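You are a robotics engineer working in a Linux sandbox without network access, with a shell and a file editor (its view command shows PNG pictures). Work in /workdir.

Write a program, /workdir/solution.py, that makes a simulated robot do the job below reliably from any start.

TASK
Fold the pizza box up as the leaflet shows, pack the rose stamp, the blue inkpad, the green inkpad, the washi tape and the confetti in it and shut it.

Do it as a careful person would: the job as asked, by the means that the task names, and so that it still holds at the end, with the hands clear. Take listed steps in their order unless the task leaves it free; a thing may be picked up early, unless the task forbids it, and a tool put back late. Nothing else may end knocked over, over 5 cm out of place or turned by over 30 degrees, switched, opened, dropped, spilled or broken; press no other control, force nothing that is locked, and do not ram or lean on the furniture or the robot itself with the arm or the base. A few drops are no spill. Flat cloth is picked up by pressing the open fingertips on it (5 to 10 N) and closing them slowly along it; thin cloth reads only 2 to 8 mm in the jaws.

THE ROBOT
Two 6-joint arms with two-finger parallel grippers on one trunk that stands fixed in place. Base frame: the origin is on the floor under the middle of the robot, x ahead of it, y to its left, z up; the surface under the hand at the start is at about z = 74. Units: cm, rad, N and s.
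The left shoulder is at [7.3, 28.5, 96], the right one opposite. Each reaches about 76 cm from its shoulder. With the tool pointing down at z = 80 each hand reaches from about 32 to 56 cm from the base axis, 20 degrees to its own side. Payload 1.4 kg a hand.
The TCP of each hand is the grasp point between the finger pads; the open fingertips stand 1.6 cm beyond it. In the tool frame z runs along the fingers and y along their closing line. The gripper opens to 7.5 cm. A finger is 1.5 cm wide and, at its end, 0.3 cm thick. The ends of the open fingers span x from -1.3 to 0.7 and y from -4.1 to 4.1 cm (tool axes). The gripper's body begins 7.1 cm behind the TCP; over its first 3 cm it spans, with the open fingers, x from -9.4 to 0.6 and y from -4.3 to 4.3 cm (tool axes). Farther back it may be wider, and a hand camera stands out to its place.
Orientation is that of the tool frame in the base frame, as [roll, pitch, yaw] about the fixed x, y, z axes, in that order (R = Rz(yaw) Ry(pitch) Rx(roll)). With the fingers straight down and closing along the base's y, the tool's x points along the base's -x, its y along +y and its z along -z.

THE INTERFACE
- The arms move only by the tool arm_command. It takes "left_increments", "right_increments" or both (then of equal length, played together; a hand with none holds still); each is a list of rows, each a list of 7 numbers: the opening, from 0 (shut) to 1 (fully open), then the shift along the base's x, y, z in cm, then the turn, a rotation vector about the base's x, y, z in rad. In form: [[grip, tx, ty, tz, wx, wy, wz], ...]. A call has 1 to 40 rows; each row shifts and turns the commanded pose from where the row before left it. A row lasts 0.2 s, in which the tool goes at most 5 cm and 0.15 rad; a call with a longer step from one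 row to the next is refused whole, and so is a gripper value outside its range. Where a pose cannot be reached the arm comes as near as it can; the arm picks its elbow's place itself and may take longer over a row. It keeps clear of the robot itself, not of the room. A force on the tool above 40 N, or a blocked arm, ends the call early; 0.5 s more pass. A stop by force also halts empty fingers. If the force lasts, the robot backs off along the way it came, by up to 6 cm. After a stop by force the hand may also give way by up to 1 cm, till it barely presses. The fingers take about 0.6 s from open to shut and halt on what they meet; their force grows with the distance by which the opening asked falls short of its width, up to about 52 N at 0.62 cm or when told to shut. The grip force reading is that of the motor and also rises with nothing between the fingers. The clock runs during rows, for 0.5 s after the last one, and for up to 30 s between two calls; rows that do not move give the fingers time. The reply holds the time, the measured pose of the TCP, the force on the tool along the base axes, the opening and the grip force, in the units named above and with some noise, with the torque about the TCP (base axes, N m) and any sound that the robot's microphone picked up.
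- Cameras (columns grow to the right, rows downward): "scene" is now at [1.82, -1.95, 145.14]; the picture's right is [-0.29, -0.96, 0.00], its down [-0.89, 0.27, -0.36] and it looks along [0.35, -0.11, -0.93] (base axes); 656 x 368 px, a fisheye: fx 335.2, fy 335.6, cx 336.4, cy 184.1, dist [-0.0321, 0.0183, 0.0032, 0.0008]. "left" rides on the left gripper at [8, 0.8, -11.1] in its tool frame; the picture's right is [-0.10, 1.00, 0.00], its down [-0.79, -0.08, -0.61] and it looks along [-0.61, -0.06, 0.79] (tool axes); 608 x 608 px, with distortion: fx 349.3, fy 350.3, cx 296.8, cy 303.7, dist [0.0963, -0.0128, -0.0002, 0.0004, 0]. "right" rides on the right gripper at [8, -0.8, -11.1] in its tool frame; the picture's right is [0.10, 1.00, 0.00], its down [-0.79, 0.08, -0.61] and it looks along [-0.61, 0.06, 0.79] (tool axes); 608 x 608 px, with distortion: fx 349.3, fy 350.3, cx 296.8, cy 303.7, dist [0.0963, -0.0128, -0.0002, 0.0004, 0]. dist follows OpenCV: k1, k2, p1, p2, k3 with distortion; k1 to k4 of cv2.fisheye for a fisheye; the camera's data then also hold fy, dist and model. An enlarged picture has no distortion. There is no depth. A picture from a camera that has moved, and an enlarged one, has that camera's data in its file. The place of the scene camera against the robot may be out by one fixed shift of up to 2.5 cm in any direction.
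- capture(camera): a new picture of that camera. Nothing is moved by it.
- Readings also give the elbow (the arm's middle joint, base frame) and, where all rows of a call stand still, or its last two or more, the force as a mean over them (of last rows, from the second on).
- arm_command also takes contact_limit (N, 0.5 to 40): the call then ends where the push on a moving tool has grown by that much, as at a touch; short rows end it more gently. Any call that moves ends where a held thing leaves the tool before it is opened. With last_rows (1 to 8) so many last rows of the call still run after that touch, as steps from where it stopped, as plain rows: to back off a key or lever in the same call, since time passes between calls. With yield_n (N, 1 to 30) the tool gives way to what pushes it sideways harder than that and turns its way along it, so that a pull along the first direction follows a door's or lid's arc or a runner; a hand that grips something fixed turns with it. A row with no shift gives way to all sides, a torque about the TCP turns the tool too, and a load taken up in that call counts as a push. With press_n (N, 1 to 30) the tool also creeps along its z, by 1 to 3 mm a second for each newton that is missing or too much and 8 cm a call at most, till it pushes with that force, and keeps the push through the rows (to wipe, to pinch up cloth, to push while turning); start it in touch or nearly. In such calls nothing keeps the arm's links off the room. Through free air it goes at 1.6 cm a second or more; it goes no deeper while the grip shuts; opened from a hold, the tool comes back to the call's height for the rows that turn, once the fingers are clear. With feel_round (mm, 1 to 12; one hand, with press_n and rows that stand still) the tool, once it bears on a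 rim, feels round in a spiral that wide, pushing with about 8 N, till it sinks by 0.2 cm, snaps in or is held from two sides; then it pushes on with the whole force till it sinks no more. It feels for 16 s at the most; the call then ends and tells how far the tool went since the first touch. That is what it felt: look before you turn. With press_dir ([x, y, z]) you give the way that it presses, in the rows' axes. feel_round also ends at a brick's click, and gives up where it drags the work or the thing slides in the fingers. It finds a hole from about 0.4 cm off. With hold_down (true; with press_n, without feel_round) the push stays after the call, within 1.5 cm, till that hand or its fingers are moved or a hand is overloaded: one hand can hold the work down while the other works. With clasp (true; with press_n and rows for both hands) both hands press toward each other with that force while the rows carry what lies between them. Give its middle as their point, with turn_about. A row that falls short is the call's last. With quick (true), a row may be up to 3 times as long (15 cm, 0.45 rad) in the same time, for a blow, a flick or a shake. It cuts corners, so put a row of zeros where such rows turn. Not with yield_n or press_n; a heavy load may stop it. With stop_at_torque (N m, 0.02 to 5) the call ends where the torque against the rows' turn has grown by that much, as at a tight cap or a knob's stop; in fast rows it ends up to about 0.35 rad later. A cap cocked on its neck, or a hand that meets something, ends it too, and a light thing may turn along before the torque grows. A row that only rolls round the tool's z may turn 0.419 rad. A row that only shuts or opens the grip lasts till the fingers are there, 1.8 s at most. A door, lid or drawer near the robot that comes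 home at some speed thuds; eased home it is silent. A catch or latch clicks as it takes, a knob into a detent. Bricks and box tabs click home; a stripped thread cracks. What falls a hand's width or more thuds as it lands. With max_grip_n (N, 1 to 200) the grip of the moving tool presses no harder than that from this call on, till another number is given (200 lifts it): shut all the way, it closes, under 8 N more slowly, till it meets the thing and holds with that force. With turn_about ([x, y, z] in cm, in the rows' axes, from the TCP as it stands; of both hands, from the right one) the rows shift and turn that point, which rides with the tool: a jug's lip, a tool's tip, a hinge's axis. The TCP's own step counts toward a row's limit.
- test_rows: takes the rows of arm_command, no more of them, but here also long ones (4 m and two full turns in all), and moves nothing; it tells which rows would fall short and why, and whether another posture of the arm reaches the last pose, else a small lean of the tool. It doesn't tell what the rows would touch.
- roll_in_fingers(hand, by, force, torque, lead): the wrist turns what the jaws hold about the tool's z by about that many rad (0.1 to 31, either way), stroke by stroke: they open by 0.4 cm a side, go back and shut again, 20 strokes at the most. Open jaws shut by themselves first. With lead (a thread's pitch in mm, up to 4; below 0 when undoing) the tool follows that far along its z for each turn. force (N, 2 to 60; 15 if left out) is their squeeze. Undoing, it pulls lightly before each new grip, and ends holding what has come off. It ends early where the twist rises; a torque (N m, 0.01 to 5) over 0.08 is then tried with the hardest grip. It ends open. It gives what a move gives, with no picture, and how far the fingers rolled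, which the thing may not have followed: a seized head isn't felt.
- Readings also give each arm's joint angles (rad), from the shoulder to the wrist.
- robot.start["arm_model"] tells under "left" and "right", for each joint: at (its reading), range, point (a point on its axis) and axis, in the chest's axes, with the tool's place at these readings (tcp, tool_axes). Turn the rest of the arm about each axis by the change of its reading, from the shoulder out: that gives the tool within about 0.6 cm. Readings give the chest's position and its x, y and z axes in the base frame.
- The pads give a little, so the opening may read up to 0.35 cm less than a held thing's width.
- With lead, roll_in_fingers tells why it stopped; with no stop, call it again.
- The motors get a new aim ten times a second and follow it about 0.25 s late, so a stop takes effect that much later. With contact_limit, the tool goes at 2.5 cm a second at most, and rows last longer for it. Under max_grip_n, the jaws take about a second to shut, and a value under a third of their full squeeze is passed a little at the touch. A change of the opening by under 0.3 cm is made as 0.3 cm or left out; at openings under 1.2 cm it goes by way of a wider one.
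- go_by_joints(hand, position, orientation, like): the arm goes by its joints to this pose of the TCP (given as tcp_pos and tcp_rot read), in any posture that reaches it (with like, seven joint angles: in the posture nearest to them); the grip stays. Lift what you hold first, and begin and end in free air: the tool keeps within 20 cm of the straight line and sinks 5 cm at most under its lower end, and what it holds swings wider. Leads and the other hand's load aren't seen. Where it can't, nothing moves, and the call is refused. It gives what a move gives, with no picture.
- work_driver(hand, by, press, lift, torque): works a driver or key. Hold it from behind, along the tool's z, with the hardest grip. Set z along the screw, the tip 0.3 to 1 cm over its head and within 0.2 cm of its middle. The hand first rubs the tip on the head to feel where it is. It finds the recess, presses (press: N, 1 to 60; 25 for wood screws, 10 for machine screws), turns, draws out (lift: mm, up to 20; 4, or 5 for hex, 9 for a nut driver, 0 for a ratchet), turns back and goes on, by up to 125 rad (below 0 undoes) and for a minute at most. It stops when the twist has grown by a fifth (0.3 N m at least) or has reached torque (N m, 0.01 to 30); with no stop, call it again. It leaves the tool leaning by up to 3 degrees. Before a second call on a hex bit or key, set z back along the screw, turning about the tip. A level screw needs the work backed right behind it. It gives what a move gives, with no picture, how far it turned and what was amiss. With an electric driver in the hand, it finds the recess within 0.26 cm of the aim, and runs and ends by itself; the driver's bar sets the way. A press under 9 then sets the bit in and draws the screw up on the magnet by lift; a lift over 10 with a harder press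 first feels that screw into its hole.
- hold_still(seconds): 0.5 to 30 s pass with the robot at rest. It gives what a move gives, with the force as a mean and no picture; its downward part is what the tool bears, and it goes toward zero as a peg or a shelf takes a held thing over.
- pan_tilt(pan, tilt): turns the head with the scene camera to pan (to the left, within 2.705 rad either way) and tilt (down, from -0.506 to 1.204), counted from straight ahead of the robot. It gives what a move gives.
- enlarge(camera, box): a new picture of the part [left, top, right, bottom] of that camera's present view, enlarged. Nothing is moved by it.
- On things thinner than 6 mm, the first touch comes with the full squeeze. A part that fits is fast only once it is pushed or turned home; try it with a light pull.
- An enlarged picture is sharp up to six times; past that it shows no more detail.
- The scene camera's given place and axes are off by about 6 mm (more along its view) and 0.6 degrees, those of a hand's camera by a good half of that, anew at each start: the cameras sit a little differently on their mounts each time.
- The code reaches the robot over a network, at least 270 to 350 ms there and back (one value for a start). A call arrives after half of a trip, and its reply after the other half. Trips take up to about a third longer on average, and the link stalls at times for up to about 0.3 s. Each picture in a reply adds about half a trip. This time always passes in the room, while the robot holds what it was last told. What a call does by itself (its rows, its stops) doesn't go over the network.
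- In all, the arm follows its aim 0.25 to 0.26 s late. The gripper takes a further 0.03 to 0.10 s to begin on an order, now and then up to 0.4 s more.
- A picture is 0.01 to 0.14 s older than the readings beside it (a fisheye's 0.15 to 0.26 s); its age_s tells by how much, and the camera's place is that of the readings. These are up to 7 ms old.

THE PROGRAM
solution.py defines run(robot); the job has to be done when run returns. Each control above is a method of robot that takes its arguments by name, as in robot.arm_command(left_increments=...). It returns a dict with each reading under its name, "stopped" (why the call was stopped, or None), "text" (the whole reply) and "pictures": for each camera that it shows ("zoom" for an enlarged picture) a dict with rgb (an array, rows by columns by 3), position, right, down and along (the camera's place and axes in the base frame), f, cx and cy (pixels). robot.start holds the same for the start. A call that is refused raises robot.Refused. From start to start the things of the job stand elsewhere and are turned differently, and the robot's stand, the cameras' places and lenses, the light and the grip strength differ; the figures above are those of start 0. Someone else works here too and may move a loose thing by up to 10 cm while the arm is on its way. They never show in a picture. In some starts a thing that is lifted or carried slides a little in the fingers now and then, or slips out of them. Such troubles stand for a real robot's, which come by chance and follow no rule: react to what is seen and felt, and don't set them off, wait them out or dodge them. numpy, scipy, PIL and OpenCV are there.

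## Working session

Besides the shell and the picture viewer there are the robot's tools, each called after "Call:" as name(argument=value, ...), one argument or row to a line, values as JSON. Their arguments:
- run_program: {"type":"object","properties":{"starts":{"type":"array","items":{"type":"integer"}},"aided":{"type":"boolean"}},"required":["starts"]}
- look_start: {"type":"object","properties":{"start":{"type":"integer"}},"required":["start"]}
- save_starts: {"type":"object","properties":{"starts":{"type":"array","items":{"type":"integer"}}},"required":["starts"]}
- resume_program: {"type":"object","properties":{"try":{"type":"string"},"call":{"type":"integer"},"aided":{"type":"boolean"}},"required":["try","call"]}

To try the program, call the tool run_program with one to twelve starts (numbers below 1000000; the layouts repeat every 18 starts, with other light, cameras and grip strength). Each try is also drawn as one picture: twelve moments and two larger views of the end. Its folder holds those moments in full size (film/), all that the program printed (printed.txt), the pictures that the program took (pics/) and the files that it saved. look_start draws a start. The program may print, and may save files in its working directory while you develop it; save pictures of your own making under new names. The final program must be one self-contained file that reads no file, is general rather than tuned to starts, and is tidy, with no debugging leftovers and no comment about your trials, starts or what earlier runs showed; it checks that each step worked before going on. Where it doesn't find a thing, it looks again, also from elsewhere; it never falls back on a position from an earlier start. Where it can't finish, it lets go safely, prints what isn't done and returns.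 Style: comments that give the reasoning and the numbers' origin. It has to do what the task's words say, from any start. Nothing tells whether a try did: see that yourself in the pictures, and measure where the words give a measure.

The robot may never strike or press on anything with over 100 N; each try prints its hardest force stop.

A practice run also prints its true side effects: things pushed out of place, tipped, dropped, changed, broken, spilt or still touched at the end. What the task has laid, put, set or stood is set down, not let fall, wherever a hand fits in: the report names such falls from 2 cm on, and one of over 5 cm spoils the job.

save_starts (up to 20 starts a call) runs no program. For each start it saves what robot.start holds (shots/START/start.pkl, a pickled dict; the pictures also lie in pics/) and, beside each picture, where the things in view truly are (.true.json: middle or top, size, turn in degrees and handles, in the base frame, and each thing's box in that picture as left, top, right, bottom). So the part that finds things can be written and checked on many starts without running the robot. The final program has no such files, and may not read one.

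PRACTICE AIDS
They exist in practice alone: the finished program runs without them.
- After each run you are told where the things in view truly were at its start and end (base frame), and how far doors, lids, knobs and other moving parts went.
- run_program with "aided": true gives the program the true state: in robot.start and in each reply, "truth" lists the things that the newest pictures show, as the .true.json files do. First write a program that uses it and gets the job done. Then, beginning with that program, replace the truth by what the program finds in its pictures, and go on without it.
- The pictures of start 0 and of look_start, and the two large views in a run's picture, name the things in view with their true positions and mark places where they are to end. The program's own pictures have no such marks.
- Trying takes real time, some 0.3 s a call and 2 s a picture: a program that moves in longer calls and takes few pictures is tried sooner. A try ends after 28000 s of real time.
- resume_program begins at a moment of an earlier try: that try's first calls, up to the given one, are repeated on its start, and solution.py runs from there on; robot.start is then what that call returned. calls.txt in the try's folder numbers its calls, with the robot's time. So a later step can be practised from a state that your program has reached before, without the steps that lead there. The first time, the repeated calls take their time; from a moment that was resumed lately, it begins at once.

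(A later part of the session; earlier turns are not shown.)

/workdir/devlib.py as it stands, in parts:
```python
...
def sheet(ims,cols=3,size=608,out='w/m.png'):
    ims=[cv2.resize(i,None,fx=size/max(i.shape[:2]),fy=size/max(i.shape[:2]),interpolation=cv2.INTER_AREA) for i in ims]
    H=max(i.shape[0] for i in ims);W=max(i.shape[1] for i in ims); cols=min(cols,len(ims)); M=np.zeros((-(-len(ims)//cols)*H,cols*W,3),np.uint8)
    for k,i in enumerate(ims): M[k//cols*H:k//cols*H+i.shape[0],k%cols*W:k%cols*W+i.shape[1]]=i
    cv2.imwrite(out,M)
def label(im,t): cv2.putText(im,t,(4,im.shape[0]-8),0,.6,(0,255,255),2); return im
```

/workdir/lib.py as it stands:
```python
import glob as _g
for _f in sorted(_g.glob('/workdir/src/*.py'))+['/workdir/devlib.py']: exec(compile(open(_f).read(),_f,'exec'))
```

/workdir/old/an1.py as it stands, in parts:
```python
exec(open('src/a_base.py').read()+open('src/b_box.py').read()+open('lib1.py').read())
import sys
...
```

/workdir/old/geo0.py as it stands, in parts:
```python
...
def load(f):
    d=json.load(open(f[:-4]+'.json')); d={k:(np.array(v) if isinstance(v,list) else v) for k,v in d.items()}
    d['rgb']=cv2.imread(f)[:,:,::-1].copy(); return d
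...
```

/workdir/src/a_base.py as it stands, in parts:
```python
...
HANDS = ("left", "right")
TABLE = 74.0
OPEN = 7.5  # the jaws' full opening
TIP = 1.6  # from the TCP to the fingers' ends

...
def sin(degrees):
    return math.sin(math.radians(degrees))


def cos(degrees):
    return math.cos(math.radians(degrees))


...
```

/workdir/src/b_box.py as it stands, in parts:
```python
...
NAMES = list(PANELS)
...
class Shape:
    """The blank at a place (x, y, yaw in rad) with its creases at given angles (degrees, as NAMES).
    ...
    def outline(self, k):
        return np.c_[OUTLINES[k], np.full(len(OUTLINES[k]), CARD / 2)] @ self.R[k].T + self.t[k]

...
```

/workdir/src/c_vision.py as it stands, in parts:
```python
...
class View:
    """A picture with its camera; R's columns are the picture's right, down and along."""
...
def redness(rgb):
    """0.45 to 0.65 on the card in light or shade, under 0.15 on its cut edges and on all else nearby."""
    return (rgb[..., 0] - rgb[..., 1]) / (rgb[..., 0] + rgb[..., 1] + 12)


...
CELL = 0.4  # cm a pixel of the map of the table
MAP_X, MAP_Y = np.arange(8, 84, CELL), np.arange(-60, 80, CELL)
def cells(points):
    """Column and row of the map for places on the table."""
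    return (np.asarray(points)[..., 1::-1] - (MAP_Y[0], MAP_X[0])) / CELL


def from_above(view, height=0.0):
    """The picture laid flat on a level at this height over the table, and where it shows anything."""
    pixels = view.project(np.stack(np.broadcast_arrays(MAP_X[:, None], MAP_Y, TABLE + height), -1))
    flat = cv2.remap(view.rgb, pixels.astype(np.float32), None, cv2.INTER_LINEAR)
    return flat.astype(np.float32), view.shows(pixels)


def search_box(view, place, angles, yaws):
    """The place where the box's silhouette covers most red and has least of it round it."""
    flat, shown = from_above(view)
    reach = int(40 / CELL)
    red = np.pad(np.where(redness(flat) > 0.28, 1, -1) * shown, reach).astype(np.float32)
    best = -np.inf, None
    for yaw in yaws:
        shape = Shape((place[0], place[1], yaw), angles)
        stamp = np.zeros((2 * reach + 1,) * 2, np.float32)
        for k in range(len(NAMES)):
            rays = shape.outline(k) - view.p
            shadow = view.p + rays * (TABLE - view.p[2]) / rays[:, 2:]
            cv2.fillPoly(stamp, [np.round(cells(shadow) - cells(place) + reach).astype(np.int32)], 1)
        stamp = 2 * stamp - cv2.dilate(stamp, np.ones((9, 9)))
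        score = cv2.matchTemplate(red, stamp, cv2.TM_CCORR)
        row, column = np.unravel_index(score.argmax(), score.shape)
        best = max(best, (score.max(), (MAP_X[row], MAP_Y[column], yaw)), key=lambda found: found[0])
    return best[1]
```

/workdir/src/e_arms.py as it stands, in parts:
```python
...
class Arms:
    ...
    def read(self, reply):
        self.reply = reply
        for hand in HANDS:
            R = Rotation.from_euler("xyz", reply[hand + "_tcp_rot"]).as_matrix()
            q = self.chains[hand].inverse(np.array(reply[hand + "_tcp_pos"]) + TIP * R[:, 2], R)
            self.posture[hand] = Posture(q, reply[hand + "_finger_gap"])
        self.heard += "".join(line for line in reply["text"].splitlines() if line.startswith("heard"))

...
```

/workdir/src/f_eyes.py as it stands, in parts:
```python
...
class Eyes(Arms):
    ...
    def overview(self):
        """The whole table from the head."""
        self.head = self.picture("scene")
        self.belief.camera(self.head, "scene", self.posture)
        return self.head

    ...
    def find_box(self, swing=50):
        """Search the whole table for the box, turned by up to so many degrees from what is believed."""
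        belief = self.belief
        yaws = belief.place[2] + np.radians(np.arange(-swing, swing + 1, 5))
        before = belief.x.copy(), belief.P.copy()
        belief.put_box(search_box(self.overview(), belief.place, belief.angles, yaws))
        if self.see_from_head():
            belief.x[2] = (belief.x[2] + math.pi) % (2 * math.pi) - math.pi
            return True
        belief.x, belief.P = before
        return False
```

```bash
cd /workdir/old && for f in e18 e19 e20 e21 e22 e23; do echo "## $f"; cut -c1-260 $f.py; done; cd ../runs; for r in 033 034 035 036 037 038 039 040; do echo "## $r"; grep -v "^CHECK\|^ *$" ${r}_start16/printed.txt | cut -c1-170 | head -14; done
```

```text
## e18
def run(robot):
    b=restore(robot,BLOB); resync(b,'left'); resync(b,'right'); look(b); b.local['left']=np.array([0,0,-.3])
    for name,T0,Tm in [('left lid wing',-25,42),('right lid wing',-12,33),('lid flap',-25,55)]:
        n=Nip(b,'left',name)
        for k in range(4):
            print(name,'lift',k); n.lift(touch=k==0,Tm=25 if k==0 else 33)
            if ang(b,name)>16: break
        n.pinch(ang(b,name),T0); n.tilt(Tm); n.release(); b.cap('left')
        checkpoint(b,name.split()[0])
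    look(b); print(tstr(b.last))
    checkpoint(b,'wings'); b.save()
## e19
def run(robot):
    b=restore(robot,BLOB); b.to('left',b.true('left')[0]+UP*6,DOWN,1); look(b)
    n=Nip(b,'left','left lid wing'); b.local['left']=np.r_[.8*n.inw[:2],-.2]
    n.pinch(ang(b,n.name),-25); n.tilt(44); n.release(False); b.path('left',[n.P(110,20,5,n.hh,2.5,up=1),n.P(90,0,5,n.hh,2.5,up=5)]); n.say('away')
    checkpoint(b,'w1')
    def flat(n,a=5.0,N=14,rr=2.8,top=172):
        r=np.radians; h=n.h
        def Q(th,rr,N,F=0):
            o=rr*dvec(th)-.08*nvec(th)+[0,.08]; f=F*nvec(th)
            return two(n,np.array([a,.3]),o,(-f[0],-N),f)
        T0=r(8)
        b.path(h,[n.pt(T0,7.4,a,7)],kw=dict(max_grip_n=40)); b.cap(h); n.update()
        b.path(h,[n.pt(T0,7.4,a,1.5)],step=2); b.path(h,[n.pt(T0,7.4,a,.2,4)],step=.4,hold=1); b.local[h][2]-=n.state()[3]-.2
        b.path(h,[n.pt(T0,7.4,a,.2,N)],hold=1); n.say('land')
        b.path(h,[n.pt(r(t),g,a,.25,N) for t,g in ((14,6.9),(21,6.2),(27,5.5))]+[Q(120,rr,N),Q(138,rr,N,1)],hold=1); n.say('up')
        for th,F in ((155,3),(top,5),(top+5,8)):
            b.path(h,[Q(th,rr,N-6,F)],hold=2); n.say(str(F))
        b.path(h,[Q(th,rr,N) for th in (160,140,120)]+[n.pt(r(t),g,a,.25,N) for t,g in ((25,5.6),(15,6.8),(8,7.4))]); n.say('back')
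        b.path(h,[n.pt(T0,7.4,a,1),n.pt(T0,7.4,a,7)]); n.say('free')
    flat(n,top=160); b.local['left'][:2]=0
    flat(Nip(b,'left','right lid wing'),a=4.6,top=160)
    flat(Nip(b,'left','lid flap'))
    b.park('left'); look(b); print(tstr(b.last))
    checkpoint(b,'wings'); b.save()
## e20
def run(robot):
    b=restore(robot,BLOB); b.to('left',[30,32,88],DOWN,1); look(b); c,B=box(b)
    R=frame(B@[0,np.sin(.6),-np.cos(.6)],B@[0,-1,0]); tip=c+B@[8.13,-2,2.3]
    b.path('right',[(tip+UP*9,R,.6,(0,0,0)),(tip,R,.6,(0,0,0))],hold=1); b.to('right',tip,R,0,hold=4,kw=dict(max_grip_n=40)); b.rep('right','holder')
    b.to('right',tip+[4.5,0,0],R,0,hold=1,step=1.5); b.to('right',tip+[4.5,0,0],R,.6,hold=2); look(b,'right'); look(b,'left'); print(tstr(b.last))
    checkpoint(b,'moved')
    n=Nip(b,'left','left lid wing'); b.local['left']=np.r_[.8*n.inw[:2],-.1]
    n.lift(Tm=30,touch=True)
    n.pinch(ang(b,n.name),-20); n.tilt(35); n.release(False); b.path('left',[n.P(110,20,5,n.hh,2.5,up=1),n.P(90,0,5,n.hh,2.5,up=5)]); n.say('away')
    b.local['left'][:2]*=.3
    if ang(b,n.name)<50: return
    flat(n,forces=((155,3),(163,6))); b.local['left'][:2]=0
    b.to('right',b.true('right')[0],R,0,hold=4); b.rep('right','holder'); look(b,'right')
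    checkpoint(b,'held'); b.save()
## e21
def run(robot):
    b=restore(robot,BLOB); look(b,'left'); cB=box(b); h='left'
    def say(t):
        look(b); tip=(b.true(h)[0]-cB[0])@cB[1]; print(t,tip,b.force(h),'gap',b.last['left_finger_gap'],tstr(b.last))
    V=lambda vz,T,g,F=(0,0),u=-3:vpose(b,cB,u,vz,T,g,F)
    f0=lidpt(0,0,13.2-.3,2.6)
    b.path(h,[V(f0+[0,7],7,.6),V(f0,7,.6)],hold=1,kw=dict(max_grip_n=30)); b.path(h,[V(f0,7,0)],hold=4); say('pinch')
    for la in (15,30,45,60):
        b.path(h,[V(lidpt(la,0,12.9,2.6),min(la+7,58),0)],step=2); say(f'la {la}')
    b.path(h,[V(lidpt(la,0,12.9,2.6),la+7,0) for la in (45,30)],step=2); b.path(h,[V(lidpt(30,0,12.9,2.6),37,.6)],hold=3); b.path(h,[V(lidpt(30,0,12.9,8),20,.6)]); say('free')
    la=ang(b,'back wall'); ga=ang(b,'lid')
    P=lambda be,ga,s,off,T,F=(0,0):V(lidpt(be,ga,s,off),T,0,F)
    b.path(h,[V(lidpt(la,ga,13.2)+[4,7],-30,0),V(lidpt(la,ga,13.2)+[1.5,-1.5],-40,0)]); say('behind')
    checkpoint(b,'behind')
    for be,ga,T in [(40,2,-45),(60,2,-40),(80,2,-30),(90,15,-20),(90,35,-10),(90,50,0)]:
        b.path(h,[P(be,ga,11.8,-.5,T)],step=2); say(f'{be} {ga}')
    checkpoint(b,'half')
    t,R=b.true('right'); b.to('right',t,R,.5,hold=2); b.to('right',t-R[:,2]*8,R); b.park('right')
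    for be,ga,T in [(90,60,0),(90,70,0),(90,80,0),(90,89,0)]:
        b.path(h,[P(be,ga,11.8,-.2,T,(0,-2))],step=1); say(f'{be} {ga}')
    b.path(h,[P(90,90,11.8,0,0,(0,-10))],hold=2); say('press')
    b.path(h,[P(90,90,11.8,-6,0)],step=1); say('free'); b.park(h); say('end')
    b.last=robot.hold_still(seconds=20); say('wait')
    checkpoint(b,'shut'); b.save()
## e22
def run(robot):
    b=restore(robot,BLOB); look(b,'left'); cB=box(b); h='left'
    def say(t):
        look(b); tip=(b.true(h)[0]-cB[0])@cB[1]; print(t,tip,b.force(h),tstr(b.last))
    V=lambda vz,T,g,F=(0,0),u=-1:vpose(b,cB,u,vz,T,g,F)
    P=lambda be,ga,s,off,T,F=(0,0):V(lidpt(be,ga,s,off),T,0,F)
    t,R=b.true('right'); b.to('right',t,R,.5,hold=2); b.to('right',t-R[:,2]*10,R); look(b); cB=box(b)
    n=Nip(b,'right','front wall',side=1); r=np.radians; b.local['right']=np.zeros(3)
    b.path('right',[n.pt(r(-40),2.2,0,10)]); look(b,'right')
    b.path('right',[n.pt(r(-40),2.2,1.1,6.5)],step=2); b.path('right',[n.pt(r(-40),2.2,1.1,4.8,4)],step=.4,hold=1); fsay(n,'V'); look(b,'right'); cB=box(b)
    for be,ga,T in [(20,2,-45),(40,2,-45),(60,2,-40),(80,2,-30),(90,15,-25),(90,35,-15),(90,50,-10)]:
        b.path(h,[P(be,ga,11.8,-.5,T)],step=2); say(f'{be} {ga}')
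    checkpoint(b,'half')
    b.path('right',[n.pt(r(-40),2.2,1.1,6),n.pt(r(-40),2.2,-4,8)]); b.park('right'); say('alone')
    for be,ga,T in [(90,60,0),(90,70,0),(90,80,0),(90,89,0)]:
        b.path(h,[P(be,ga,11.8,-.2,T,(0,-1))],step=1); say(f'{be} {ga}')
    b.path(h,[P(90,90,11.8,0,0,(0,-10))],hold=2); say('press')
    b.path(h,[P(90,90,11.8,-8,0)],step=1); say('free'); b.park(h); say('end')
    b.last=robot.hold_still(seconds=20); say('wait')
    checkpoint(b,'shut'); b.save()
## e23
def run(robot):
    b=restore(robot,BLOB); look(b,'left'); cB=box(b); h='left'
    def say(t):
        look(b,'right'); tip=(b.true(h)[0]-cB[0])@cB[1]; print(t,tip,b.force(h),(b.true('right')[0]-cB[0])@cB[1],b.force('right'),tstr(b.last))
    V=lambda vz,T,g,F=(0,0),u=-1:vpose(b,cB,u,vz,T,g,F)
    P=lambda be,ga,s,off,T,F=(0,0):V(lidpt(be,ga,s,off),T,0,F)
    n=Nip(b,'right','front wall',side=1); r=np.radians
    G=lambda x,z:n.pt(r(-50),0,x,z)
    b.path('right',[n.pt(r(-40),2.2,1.1,6),n.pt(r(-50),2.2,-2,7.5),G(-2,7.5)],hold=3); say('alone')
    b.path(h,[P(90,60,11.3,-.2,-25,(0,-1))],step=1); say('60')
    b.path('right',[G(.6,7.6)],step=.7); say('g1')
    b.path('right',[G(1.6,7.6)],step=.7); say('g2')
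    b.path(h,[P(90,70,11.3,-.2,-25,(0,-1))],step=1); say('70')
    b.path(h,[P(90,76,11.3,-.2,-25,(0,-1))],step=1); say('76')
    b.path('right',[G(-2,7.6),G(-6,12)],step=2); say('g3')
    for be,ga,T in [(90,83,-20),(90,89,-20)]:
        b.path(h,[P(be,ga,11.3,-.2,T,(0,-1))],step=1); say(f'{be} {ga}')
    b.path(h,[P(90,90,11.3,0,-20,(0,-10))],hold=2); say('press')
    for z in (.3,1.5,3,6):
        b.path(h,[P(90,90,11.3,-z,-20)],step=1);say('free')
    b.path(h,[P(90,90,0,-16,-20)]); say('free')
    b.last=robot.hold_still(seconds=20); look(b); say('wait')
    checkpoint(b,'shut'); b.save()
## 033
hold right t 644.5 p [36.43 -1.44 75.69] err [3.02 3.12 3.83] rerr [ 6.84 -5.96  0.01] F [ 0.   0.1 14.1] gap 7.5
left back ear [[0.5, 0.0, -1.0], [-39.93, 0.0, 1.0], [0.62, 12.0, -1.0], [-39.93, 12.0, 1.0], [0.69, 24.0, -1.0], [-39.93, 24.0, 1.0]] 0 -1
 pinch 0.12 box [36.7, 15.0, 74.1] 0.0 t0 LS=90 RFE=-6 LW=1
 rolled 0.12 box [36.7, 15.0, 74.1] 0.0 t0 LS=91 RS=88 RFE=-6 LBE=169
 free box [36.7, 15.0, 74.1] 0.0 t0 LS=82 RFE=-6 LBE=89 RBE=-7
right back ear [[-57.3, 0.0, -1.0], [0.48, 0.0, 1.0], [-57.3, 12.0, -1.0], [0.48, 12.0, 1.0], [-57.3, 24.0, -1.0], [0.48, 24.0, 1.0]] 0 1
 pinch 0.15 box [36.7, 15.0, 74.1] 0.0 t0 RS=90 RFE=-6 RW=1
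 rolled 0.15 box [36.7, 15.0, 74.2] 0.0 t0 RS=90 RFE=-6 LBE=89 RBE=167 FW=-2 IW=1
 free box [36.7, 15.0, 74.1] 0.0 t0 RS=88 RFE=-6 LBE=89 RBE=89
hold right t 696.6 p [42.78 -3.48 75.53] err [0.62 1.75 3.69] rerr [ 5.34  0.17 -0.74] F [ 1.5 -0.2 11.4] gap 0.0
left front ear [[0.19, 0.0, -1.0], [-51.57, 0.0, 1.0], [0.19, 12.0, -1.0], [-52.47, 12.0, 1.0], [0.19, 24.0, -1.0], [-53.37, 24.0, 1.0]] 0 -1
 pinch 0.15 box [36.7, 15.1, 74.1] 0.0 t0 LS=90 RS=88 LFE=1 RFE=-6 LBE=89
 rolled 0.15 box [36.5, 15.0, 74.2] 1.0 t1 LS=91 LFE=169 RFE=-6 LBE=89 FW=1 BW=-1
 free box [36.4, 15.0, 74.1] 1.0 t0 LS=82 RS=88 LFE=89 RFE=-6 LBE=89
## 034
front wall [(np.float64(80.57316204522212), 1)]
55: T -61 gap 4.98 in -4.94 6.97 out -7.35 2.61 F -0 -1 G 0 [36.9, 15.2, 74.1] 0.0 t0 LS=82 LFE=89 RFE=86 LBE=89 RBE=88 FW=56 WT=2 IW=2
85: T -62 gap 4.98 in 0.18 9.14 out -2.16 4.74 F -1 -3 G 0 [36.9, 15.2, 74.1] 0.0 t0 LS=82 LFE=90 RFE=90 LBE=89 RBE=88 FW=90 WT=4 IW=4
w55: T -50 gap 5.43 in 1.97 7.96 out -1.49 3.78 F -3 -0 G 0 [36.9, 15.2, 74.1] 0.0 t0 LS=82 LFE=97 RFE=104 LBE=89 RBE=88 FW=91 WT=27 IW=13
w75: T -36 gap 5.13 in 2.69 7.05 out -1.44 4.01 F -4 3 G 0 [36.9, 15.2, 74.1] 0.0 t0 LS=82 LFE=100 RFE=108 LBE=89 RBE=88 FW=92 WT=46 IW=13
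w100: T -21 gap 4.83 in 2.94 6.15 out -1.57 4.42 F -5 5 G 0 [36.9, 15.2, 74.1] 0.0 t0 LS=83 LFE=102 RFE=108 LBE=89 RBE=88 FW=92 WT=59 IW=17
w125: T -13 gap 4.08 in 2.93 5.39 out -1.05 4.48 F -1 6 G 1 [36.9, 15.2, 74.1] 0.0 t0 LS=86 LFE=102 RFE=99 LBE=89 RBE=88 FW=91 WT=67 IW=24
w150: T -6 gap 2.49 in 1.81 4.19 out -0.67 3.94 F -3 5 G 0 [36.9, 15.2, 74.1] 0.0 t0 LS=90 LFE=93 RFE=93 LBE=89 RBE=88 FW=91 WT=100 IW=23
NOTE ['stopped in row 2 (right hand): the held thing left the tool; the commanded pose is now the measured one']
w170: T -6 gap 1.44 in 1.06 4.27 out -0.38 4.12 F -1 -0 G 10 [36.9, 15.2, 74.1] 0.0 t0 LS=90 LFE=91 RFE=91 LBE=89 RBE=88 FW=90 WT=100 IW=48
shut: T -2 gap 1.11 in 1.44 4.07 out 0.33 4.03 F 0 5 G 34 [37.2, 15.9, 74.1] 1.0 t0 LS=90 LFE=90 RFE=90 LBE=89 RBE=88 FW=90 WT=100 IW=60
free: T -17 gap 4.02 in 1.21 7.51 out -2.64 6.35 F 5 -1 G 0 [37.0, 15.2, 74.1] 0.0 t0 LS=82 LFE=88 RFE=87 LBE=89 RBE=88 FW=59 WT=62 IW=31
box [37.0, 15.3, 74.1] 0.0 t0 LS=82 RS=88 LBE=89 RBE=88 LW=1 RW=1
## 035
front wall [(np.float64(58.1385330645651), 1)]
start: T -6 gap 2.49 in 1.83 4.21 out -0.65 3.96 F -2 5 G 0 [36.9, 15.2, 74.1] 0.0 t0 LS=90 RS=90 LFE=92 RFE=92 LBE=89 RBE=88 FW=91 WT=100 IW=23
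left away: T -6 gap 2.49 in 1.83 4.22 out -0.65 3.97 F -2 5 G 1 [36.9, 15.2, 74.1] 0.0 t0 LS=90 RS=90 LFE=91 RFE=90 LBE=89 RBE=88 FW=90 WT=100 IW=23 LW=1
down: T 2 gap 2.67 in 1.40 0.79 out -1.27 0.90 F -6 3 G 1 [36.8, 14.6, 74.1] 0.0 t0 LS=90 RS=90 LFE=90 RFE=90 LBE=89 RBE=88 FW=90 WT=99 IW=58 LW=1
shut 8: T 2 gap 2.34 in 0.97 0.78 out -1.37 0.85 F -1 3 G 7 [36.7, 14.5, 74.1] 0.0 t0 LS=90 RS=90 LFE=90 RFE=90 LBE=89 RBE=88 FW=89 WT=97 IW=64 LW=1
shut 15: T 2 gap 1.68 in 0.35 0.75 out -1.32 0.82 F -8 4 G 8 [36.7, 14.6, 74.1] 0.0 t0 LS=89 RS=90 LFE=90 RFE=90 LBE=89 RBE=88 FW=89 WT=79 IW=91 LW=1
shut 25: T 3 gap 0.72 in -0.24 0.73 out -0.96 0.76 F -2 2 G 34 [36.7, 14.7, 74.1] 0.0 t0 LS=89 RS=90 LFE=90 RFE=90 LBE=89 RBE=88 FW=90 WT=76 IW=104 LW=1
shut 50: T 3 gap 0.72 in -0.23 0.72 out -0.95 0.75 F 0 2 G 34 [36.7, 14.7, 74.1] 0.0 t0 LS=89 RS=90 LFE=90 RFE=90 LBE=89 RBE=88 FW=90 WT=76 IW=104 LW=1
free: T -13 gap 4.02 in -0.11 5.54 out -4.03 4.64 F 4 -1 G 0 [36.7, 14.7, 74.1] 0.0 t0 LS=89 RS=90 LFE=90 RFE=90 LBE=89 RBE=88 FW=90 WT=80 IW=100 LW=1
box [36.7, 14.7, 74.1] 0.0 t0 LS=89 RS=90 LBE=89 RBE=88 LW=1 RW=1
## 036
resync left t 828.3 p [28.88 37.37 90.89] err [ 0.07 -0.02 -0.16] rerr [ 0.   -0.06  0.11] F [ 3.1  0.2 -0.6] gap 0.0
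resync right t 829.4 p [ 24.58 -30.71  97.88] err [ 0.08  0.06 -0.03] rerr [0.   0.   0.11] F [-1.2 -0.1 -1.3] gap 0.0
left lid wing [(np.float64(0.3225631095761934), 1), (np.float64(0.24846281210982923), -1)]
left lid wing lift 0
  local [ 0.    0.   -0.22]
  shut: T -1 gap 4.50 x -0.38 z 0.12 Fz 14 G 11 box [36.4, 14.8, 74.1] 0.0 t0 LS=89 RS=90 LBE=89 RBE=88 LW=2 RW=1
  tilt: T 24 gap 4.41 x 0.04 z 0.37 Fz 18 G 5 box [36.4, 14.8, 74.1] 0.0 t0 LS=89 RS=90 LBE=89 RBE=88 LW=29 RW=1
  free: T 13 gap 7.50 x -0.12 z 6.81 Fz -2 G 0 box [36.5, 14.6, 74.1] 0.0 t0 LS=89 LFE=90 LBE=89 RBE=88 LW=9 RW=1
left lid wing lift 1
  shut: T -1 gap 4.26 x -0.36 z 0.09 Fz 16 G 10 box [36.4, 14.7, 74.1] 0.0 t0 LS=89 RS=90 LBE=89 RBE=88 LW=9 RW=1
  tilt: T 31 gap 4.14 x 0.14 z 0.41 Fz 19 G 4 box [36.4, 14.7, 74.1] 0.0 t0 LS=89 RS=90 LBE=89 RBE=88 LW=44 RW=1
  free: T 17 gap 7.47 x -0.44 z 6.90 Fz -2 G 0 box [36.5, 14.0, 74.1] 0.0 t0 LS=89 LFE=90 LBE=89 RBE=88 LW=14 RW=1
left lid wing lift 2
  shut: T -1 gap 4.05 x -0.58 z 0.11 Fz 16 G 11 box [36.3, 14.0, 74.1] 0.0 t0 LS=89 RS=90 LBE=89 RBE=88 LW=11 RW=1
## 037
left lid wing [(np.float64(0.2735234881470618), 1), (np.float64(0.290534727545094), -1)]
NOTE ["left hand out of reach, approached as far as the arm can: row 12 (row 12: the arm would meet the robot's body; short by 1.1 cm and 0.122 rad)"]
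unreachable left [24.45 30.37 75.  ] 2.05 [ 0.39 -0.02  3.05 -0.32  1.76 -1.15]
NOTE ["left hand out of reach, approached as far as the arm can: row 3 (row 3: the arm would meet the robot's body; short by 0.6 cm and 0.035 rad)"]
  astride: T -24 gap 5.97 x 0.30 z 4.76 Fz 3 G 0 box [37.1, 10.5, 74.1] 4.0 t0 LS=89 RS=89 LBE=88 RBE=87 FL=74 LW=21 RW=61
unreachable left [24.36 30.36 74.92] 2.26 [ 0.39 -0.02  3.05 -0.33  1.76 -1.15]
unreachable left [24.42 30.36 75.25] 1.93 [ 0.39 -0.06  3.05 -0.29  1.76 -1.15]
unreachable left [24.53 30.37 75.58] 1.51 [ 0.39 -0.09  3.05 -0.25  1.76 -1.15]
unreachable left [24.68 30.38 75.88] 1.01 [ 0.38 -0.12  3.05 -0.21  1.76 -1.16]
  pinched: T -25 gap 0.00 x -1.50 z 2.73 Fz -1 G 9 box [37.5, 10.1, 74.1] 2.0 t0 LS=89 RS=89 LBE=88 RBE=87 FL=74 LW=16 RW=61
  tilt: T 44 gap 0.00 x 2.13 z 2.24 Fz 2 G 9 box [37.5, 10.1, 74.1] 2.0 t0 LS=89 RS=89 LBE=88 RBE=87 FL=74 LW=16 RW=61
  open: T 44 gap 3.99 x 3.42 z 0.91 Fz 0 G 0 box [37.5, 10.1, 74.1] 2.0 t0 LS=89 RS=89 LBE=88 RBE=87 FL=74 LW=16 RW=61
  away: T 0 gap 5.10 x 2.43 z 7.97 Fz -0 G 0 box [37.5, 10.1, 74.1] 2.0 t0 LS=89 RS=89 LBE=88 RBE=87 FL=74 LW=16 RW=61
  land: T 9 gap 7.41 x 4.51 z 0.13 Fz 15 G 0 box [37.5, 10.1, 74.1] 2.0 t0 LS=89 RS=89 LBE=88 RBE=87 FL=74 LW=16 RW=61
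## 038
left lid wing [(np.float64(0.2752630574179844), 1), (np.float64(0.28994425462211004), -1)]
NOTE ["left hand out of reach, approached as far as the arm can: row 2 (row 2: the arm would meet the robot's body; short by 1.5 cm and 0.052 rad)"]
  shut: T -0 gap 3.54 x -1.27 z 0.27 Fz 7 G 7 box [36.2, 10.1, 74.7] 3.0 t4 LS=89 RS=89 LBE=88 RBE=87 FL=97 LW=8 RW=91
  tilt: T 34 gap 3.51 x -0.60 z 0.87 Fz 28 G 7 box [36.2, 10.1, 74.1] 3.0 t0 LS=89 RS=89 LBE=88 RBE=87 FL=97 LW=38 RW=91
  free: T 21 gap 7.50 x -2.61 z 6.07 Fz -0 G 0 box [35.4, 10.4, 74.1] 4.0 t0 LS=89 RS=89 LBE=88 RBE=87 FL=97 LW=15 RW=91
NOTE ["left hand out of reach, approached as far as the arm can: row 4 (row 4: the arm would meet the robot's body; short by 1.5 cm and 0.0 rad)"]
NOTE ["left hand out of reach, approached as far as the arm can: row 1 (row 1: the arm would meet the robot's body; short by 2.3 cm and 0.035 rad)"]
  shut: T 1 gap 0.00 x -2.83 z 1.96 Fz 0 G 0 box [35.4, 10.4, 74.1] 4.0 t0 LS=89 RS=89 LBE=88 RBE=87 FL=97 LW=15 RW=91
  tilt: T 34 gap 0.00 x -3.31 z -1.02 Fz 9 G 0 box [34.8, 11.1, 77.2] 7.0 t13 LS=89 RS=89 LBE=88 RBE=87 BW=-2 LID=-5 FL=97 LW=-27 RW=83
NOTE ["left hand out of reach, approached as far as the arm can: row 3 (row 3: the arm would meet the robot's body; short by 2.5 cm and 0.105 rad)"]
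  free: T 24 gap 7.50 x -1.88 z 5.07 Fz -2 G 0 box [34.5, 10.6, 74.2] 2.0 t0 LS=89 RS=89 LBE=88 RBE=87 FL=97 LW=-3 RW=82
unreachable left [14.99 30.62 73.97] 3.26 [ 0.47 -0.25  3.05  0.19  1.61 -1.07]
Traceback (most recent call last):
## 039
holder right t 1126.1 p [45.69  7.69 77.88] err [ 0.08 -0.22  0.3 ] rerr [-0.06 -0.07 -0.23] F [ 1.1 -0.2  0.5] gap 0.15
box [41.6, 10.4, 74.1] 3.0 t0 LS=89 RS=91 LBE=88 RBE=87 FW=90 WT=82 IW=97 LW=16
left lid wing [(np.float64(0.2824826519472695), 1), (np.float64(0.30269153476792854), -1)]
  local [ 0.8   0.04 -0.21]
  shut: T -2 gap 4.11 x -0.22 z 0.11 Fz 16 G 7 box [41.1, 10.4, 74.1] 3.0 t0 RS=91 LBE=88 RBE=87 FW=90 WT=82 IW=97 FL=97 LW=17
  tilt: T 28 gap 3.90 x 0.33 z 0.48 Fz 20 G 10 box [41.1, 10.4, 74.1] 3.0 t0 RS=91 LBE=88 RBE=87 FW=90 WT=82 IW=97 FL=97 LW=48
  free: T 15 gap 7.50 x -0.24 z 6.91 Fz 0 G 0 box [40.8, 10.5, 74.1] 3.0 t0 RS=91 RBE=87 FW=90 WT=82 IW=97 FL=97 LW=24
  astride: T -20 gap 2.91 x -1.29 z 1.23 Fz -3 G 0 box [40.8, 10.5, 74.1] 3.0 t0 RS=91 LBE=88 RBE=87 FW=90 WT=82 IW=97 FL=97 LW=24
  pinched: T -21 gap 0.15 x -0.42 z 3.09 Fz 0 G 51 box [41.1, 10.5, 74.2] 3.0 t0 RS=91 LBE=88 RBE=87 FW=90 WT=82 IW=97 FL=97 LW=67
  tilt: T 35 gap 0.15 x 1.58 z 3.31 Fz 6 G 51 box [39.5, 10.5, 74.1] 3.0 t0 RS=91 RBE=87 FW=90 WT=82 IW=97 FL=97 LW=124
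  open: T 35 gap 3.96 x 3.14 z 2.03 Fz 2 G 0 box [40.2, 10.1, 74.1] -2.0 t0 RS=91 RBE=87 FW=90 WT=82 IW=97 FL=97 LW=66
  away: T -0 gap 4.98 x 2.41 z 7.78 Fz -0 G 0 box [40.3, 10.1, 74.1] -2.0 t0 RS=91 RBE=87 FW=90 WT=82 IW=97 FL=97 LW=61
  land: T 9 gap 7.41 x 4.39 z 0.11 Fz 16 G 0 box [40.3, 10.1, 74.1] -2.0 t0 RS=91 RBE=87 FW=90 WT=82 IW=97 FL=97 LW=61
  up: T 31 gap 3.42 x 4.64 z 0.38 Fz 17 G 0 box [40.1, 10.0, 74.1] -2.0 t0 RS=91 RBE=87 FW=90 WT=82 IW=97 FL=97 LW=126
## 040
pinch [-3.24 24.99  2.55] [-1.7  1.3  0.5] gap 0.18 box [41.7, 9.5, 74.1] 3.0 t0 RS=91 RBE=87 FW=90 WT=82 IW=97 FL=97 LW=84 RW=91
la 15 [-3.3  23.97  6.84] [ 0.1  0.  -3.7] gap 0.18 box [41.7, 9.5, 74.2] 3.0 t1 RS=91 RBE=87 FW=90 WT=82 IW=97 BW=9 LID=6 FL=96 LW=84 RW=91
la 30 [-3.24 21.46 11.18] [-4.9  2.7 -0.7] gap 0.18 box [41.7, 9.5, 74.2] 3.0 t0 RS=91 RBE=87 FW=90 WT=82 IW=97 BW=20 LID=12 FL=94 LW=84 RW=91
clipped left [ 0.    0.    0.   -0.04  0.    0.  ]
la 45 [-2.9  18.24 14.39] [-6.6  5.7  0.6] gap 0.18 box [41.8, 9.3, 74.2] 3.0 t1 RS=91 RBE=88 FW=90 WT=82 IW=97 BW=33 LID=14 FL=94 LW=84 RW=91
unreachable left [37.98 23.25 91.38] 12.48 [0.53 0.98 0.92 1.54 2.36 0.9 ]
clipped left [ 0.    0.    0.   -0.04  0.    0.  ]
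NOTE ['left hand out of reach, approached as far as the arm can: row 2 (row 2: the arm would meet the other arm; short by 2.0 cm and 0.07 rad)']
la 60 [-1.79 17.18 14.31] [-2.   1.5  0.9] gap 0.18 box [42.5, 8.9, 74.1] 2.0 t0 RS=91 RBE=88 FW=90 WT=82 IW=97 BW=35 LID=14 FL=94 LW=84 RW=91
clipped left [ 0.    0.    0.   -0.04  0.    0.  ]
free [-2.07 17.6  14.74] [-1.2 -0.2 -2.8] gap 4.53 box [42.4, 9.0, 74.1] 3.0 t0 RS=91 LBE=88 RBE=88 FW=90 WT=82 IW=97 BW=7 LID=-2 FL=97 LW=84
behind [-1.92 25.88  0.37] [-0.8  3.   5.6] gap 0.0 box [42.3, 9.0, 74.1] 3.0 t0 RS=92 RBE=88 FW=90 WT=82 IW=97 BW=7 LID=-2 FL=97 LW=84 RW=91
40 2 [-1.85 19.44  9.65] [ 0.6  1.3 -1.4] gap 0.0 box [42.4, 8.9, 74.1] 3.0 t0 RS=91 RBE=88 FW=90 WT=82 IW=97 BW=32 LID=9 FL=97 LW=84 RW=91
60 2 [-2.   14.85 13.45] [-0.2 -0.1 -1.8] gap 0.0 box [42.3, 9.0, 74.2] 3.0 t0 RS=91 RBE=89 FW=90 WT=82 IW=97 BW=50 LID=12 FL=97 LW=84 RW=91
```

```bash
cd /workdir && cat > t3.py <<'E'
from lib import *
ims=[]
def silhouette(shape, view):
    mask = np.zeros((len(MAP_X), len(MAP_Y)), np.uint8)
    for k in range(len(NAMES)):
        rays = shape.outline(k) - view.p
        cv2.fillPoly(mask, [np.round(cells(view.p + rays * (TABLE - view.p[2]) / rays[:, 2:])).astype(np.int32)], 1)
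    return mask > 0
def grown(mask, cm):
    return ndimage.distance_transform_edt(~mask) * CELL <= cm
for f in sorted(glob.glob('runs/05[67]_start*/sv.pkl'),key=lambda f:int(f.split('start')[1].split('/')[0])):
    d=pickle.load(open(f,'rb')); v=View.__new__(View); v.__dict__=d['head']
    shape=Shape(d['x'][:3],np.zeros(15))
    flat,shown=from_above(v); flat=cv2.GaussianBlur(flat,(0,0),1)
    box=grown(silhouette(shape,v),1.2); ring=grown(box,5)&~box&shown
    tone=np.log(flat+5); off=tone-np.median(tone[ring],0)
    tint=off[...,0]-off[...,1]
    bare=shown&(np.abs(tint)<.05)&(off[...,1]>-.5)
    lab,n=ndimage.label(ndimage.binary_opening(bare|box,iterations=2)); free=lab==np.bincount(lab[box]).argmax()
    table=cv2.fillConvexPoly(np.zeros(free.shape,np.uint8),cv2.convexHull(np.argwhere(free)[:,::-1].astype(np.int32)),1)>0
    things=ndimage.binary_opening(table&shown&~free,iterations=4)
    im=flat[:,:,::-1].clip(0,255).astype(np.uint8).copy(); im[~table]//=3; im[things]=im[things]//2+np.array([120,0,120],np.uint8)
    ims.append(label(cv2.resize(np.ascontiguousarray(im[::-1,::-1]),None,fx=1.5,fy=1.5),f.split('/')[1]))
    print(f,np.exp(np.median(tone[ring],0)),np.percentile(tint[ring],[10,90]),np.median(tint[things]))
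sheet(ims,3,525)
E
python3 t3.py
```

```text
runs/057_start0/sv.pkl [170.69 173.76 165.77] [-0.01  0.08] 0.07945013
runs/057_start1/sv.pkl [159.39 159.51 151.71] [-0.04  0.08] 0.0658865
runs/057_start2/sv.pkl [166.17 172.06 165.53] [-0.01  0.1 ] 0.09288359
runs/056_start3/sv.pkl [202.94 214.98 212.63] [-0.01  0.07] 0.06702447
runs/057_start8/sv.pkl [147.6  162.8  172.98] [-0.03  0.07] 0.0984211
runs/057_start10/sv.pkl [156.73 167.53 170.14] [-0.04  0.08] 0.08273387
runs/057_start11/sv.pkl [184.07 193.85 187.33] [-0.01  0.05] 0.07105255
runs/057_start12/sv.pkl [158.96 173.31 183.03] [-0.02  0.06] 0.085529804
runs/057_start14/sv.pkl [180.78 184.44 179.54] [-0.    0.06] 0.066945076
runs/057_start15/sv.pkl [150.38 160.64 158.05] [-0.01  0.05] 0.08695698
runs/057_start17/sv.pkl [180.31 199.33 196.76] [-0.01  0.06] 0.100486755
```

View /workdir/w/m.png

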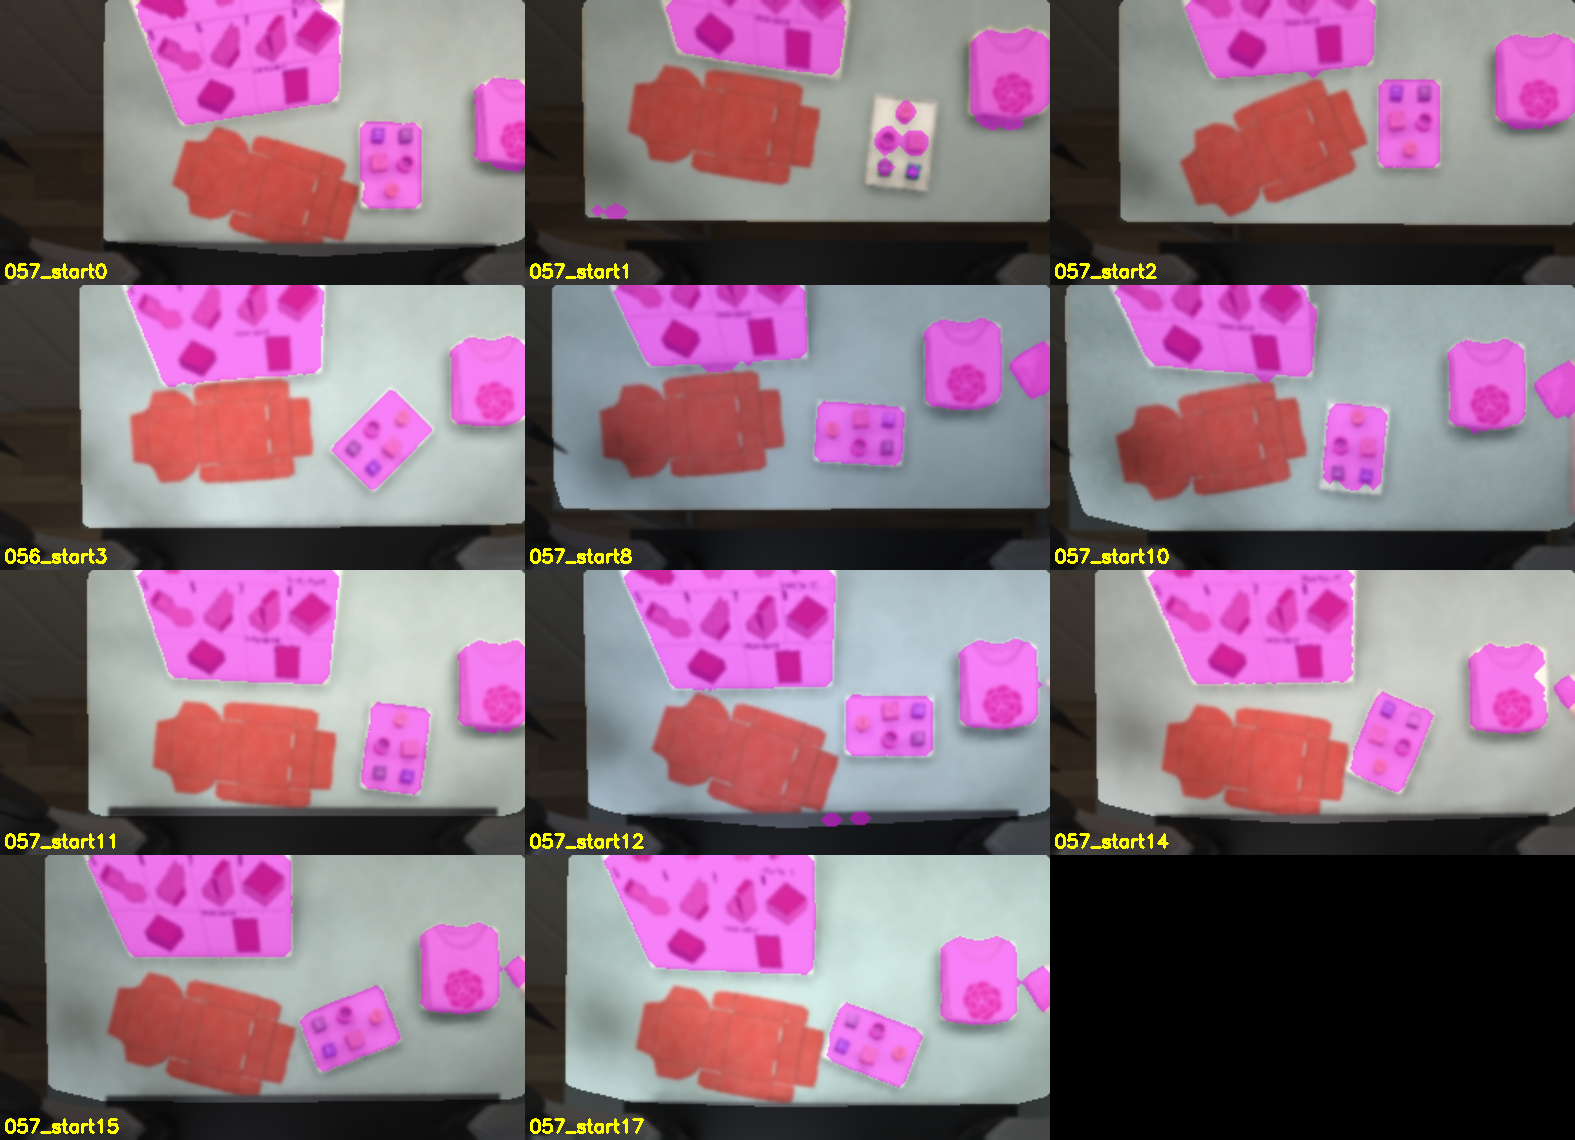

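```bash
cd /workdir && python3 - <<'E'
s=open('src/c_vision.py').read()
i=s.index('def search_box')
s=s[:i]+'''def silhouette(shape, view):
    """The cells of the map that the box covers as this camera sees it."""
    mask = np.zeros((len(MAP_X), len(MAP_Y)), np.uint8)
    for k in range(len(NAMES)):
        rays = shape.outline(k) - view.p
        cv2.fillPoly(mask, [np.round(cells(view.p + rays * (TABLE - view.p[2]) / rays[:, 2:])).astype(np.int32)], 1)
    return mask


def distance_to(mask):
    return ndimage.distance_transform_edt(mask == 0) * CELL


def search_box(view, angles, yaws):
    """The place where the box's silhouette covers most red and has least of it round it."""
    flat, shown = from_above(view)
    red = np.where(redness(flat) > 0.28, 1, -1).astype(np.float32) * shown
    middle = len(MAP_X) // 2, len(MAP_Y) // 2 - 30  # about where the box is worked on
    best = -np.inf, None
    for yaw in yaws:
        stamp = silhouette(Shape((MAP_X[middle[0]], MAP_Y[middle[1]], yaw), angles), view).astype(np.float32)
        stamp = 2 * stamp - cv2.dilate(stamp, np.ones((9, 9)))
        score = cv2.filter2D(red, -1, stamp, anchor=middle[::-1], borderType=cv2.BORDER_CONSTANT)
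        row, column = np.unravel_index(score.argmax(), score.shape)
        best = max(best, (score.max(), (MAP_X[row], MAP_Y[column], yaw)), key=lambda found: found[0])
    return best[1]


class Table:
    """How far the table reaches, and what stands on it besides the box: tray, leaflet and shirts."""

    def __init__(self, view, shape):
        flat, shown = from_above(view)
        tone = np.log(cv2.GaussianBlur(flat, (0, 0), 1) + 5)
        tone = np.dstack([tone[..., 0] - tone[..., 1], tone[..., 0]])  # how warm, and how bright in red
        from_box = distance_to(silhouette(shape, view))
        box = from_box < 1.0

        # The table's own tone is a smooth function of the place, fitted to the cells that are like it.
        x, y = np.meshgrid(np.linspace(-1, 1, len(MAP_X)), np.linspace(-1, 1, len(MAP_Y)), indexing="ij")
        terms = np.dstack([np.ones_like(x), x, y, x * x, x * y, y * y])
        off = tone - np.median(tone[shown & ~box & (from_box < 6)], 0)
        for _ in range(4):
            like = shown & ~box & (np.abs(off) < (0.035, 0.15)).all(2)
            off = tone - terms @ np.linalg.lstsq(terms[like], tone[like], rcond=None)[0]
        labels, _ = ndimage.label(ndimage.binary_opening(shown & (np.abs(off) < (0.06, 0.45)).all(2) | box, iterations=3))
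        bare = np.argwhere(labels == np.bincount(labels[box]).argmax())[:, ::-1].astype(np.int32)
        table = cv2.fillConvexPoly(np.zeros(box.shape, np.uint8), cv2.convexHull(bare), 1) > 0

        # White is about 0.08 warmer than the table and 0.25 brighter; half of that parts the two.
        things = table & shown & ~box & (off @ (1 / 0.08, 1 / 0.25) > 1)
        things = ndimage.binary_opening(ndimage.binary_fill_holes(things), iterations=2)
        labels, count = ndimage.label(things)
        points = []
        for k in range(1, count + 1):
            part = labels == k
            if part.sum() * CELL**2 < 40:
                things &= ~part
            elif part[-1].any() and np.ptp(MAP_Y[part.any(0)]) > 35:
                # The leaflet, 42 by 30 cm, leans back at 60 degrees from its near edge.
                columns = np.flatnonzero(part.any(0))[::3]
                foot = np.c_[MAP_X[part[:, columns].argmax(0)], MAP_Y[columns], np.full(len(columns), TABLE)]
                points += [foot + up * np.array([cos(60), 0, sin(60)]) for up in np.arange(0, 30, 1.5)]
            else:
                rows, columns = np.nonzero(part[::3, ::3])
                points.append(np.c_[MAP_X[3 * rows], MAP_Y[3 * columns], np.full(len(rows), TABLE + TRAY_RIM)])
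        self.points = np.vstack(points + [np.empty((0, 3))])
        self.free = distance_to(things) - distance_to(~things)
        self.inside = distance_to(~table) - distance_to(table)

    @staticmethod
    def lookup(field, points):
        return ndimage.map_coordinates(field, np.moveaxis(cells(points), -1, 0)[::-1], order=1, mode="nearest")


'''
open('src/c_vision.py','w').write(s)
s=open('src/a_base.py').read()
s=s.replace("TABLE = 74.0\n","TABLE = 74.0\nTRAY_FLOOR, TRAY_RIM = 0.4, 1.2  # heights over the table\n")
open('src/a_base.py','w').write(s)
s=open('src/f_eyes.py').read()
s=s.replace("search_box(self.overview(), belief.place, belief.angles, yaws)","search_box(self.overview(), belief.angles, yaws)")
open('src/f_eyes.py','w').write(s)
E
cat > t3.py <<'E'
from lib import *
ims=[]
for f in sorted(glob.glob('runs/05[67]_start*/sv.pkl'),key=lambda f:int(f.split('start')[1].split('/')[0])):
    d=pickle.load(open(f,'rb')); v=View.__new__(View); v.__dict__=d['head']
    shape=Shape(d['x'][:3],np.zeros(15)); t0=time.time(); T=Table(v,shape); t1=time.time()
    print(np.array(search_box(v,np.zeros(15),np.radians(np.arange(-180,180,5))))-d['x'][:3],len(T.points),T.points[:,2].max(),round(t1-t0,2),round(time.time()-t1,2))
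    flat,shown=from_above(v); things=T.free<0
    im=flat[:,:,::-1].clip(0,255).astype(np.uint8).copy(); im[T.inside<0]//=3; im[things]=im[things]//2+np.array([120,0,120],np.uint8)
    ims.append(label(np.ascontiguousarray(im[::-1,::-1]),f.split('/')[1]))
sheet(ims,4,350)
E
python3 t3.py
```

```text
[0.01 0.13 0.02] 1415 98.6817240078565 0.04 0.37
[ 1.27  0.6  -0.01] 1459 98.6817240078565 0.04 0.37
[ 0.42  0.42 -0.03] 1440 98.6817240078565 0.03 0.37
[0.31 0.12 0.02] 1474 98.6817240078565 0.04 0.38
[ 0.3   0.11 -0.  ] 1542 98.6817240078565 0.04 0.36
[ 0.85  0.71 -0.01] 1618 98.6817240078565 0.04 0.36
[ 0.19 -0.04  0.01] 1458 98.6817240078565 0.04 0.37
[ 0.26  0.11 -0.03] 1572 98.6817240078565 0.04 0.38
[ 0.13  0.28 -0.03] 1531 98.6817240078565 0.04 0.37
[ 0.5   0.2  -0.01] 1494 98.6817240078565 0.04 0.38
[0.4  0.62 0.01] 1558 98.6817240078565 0.04 0.36
```

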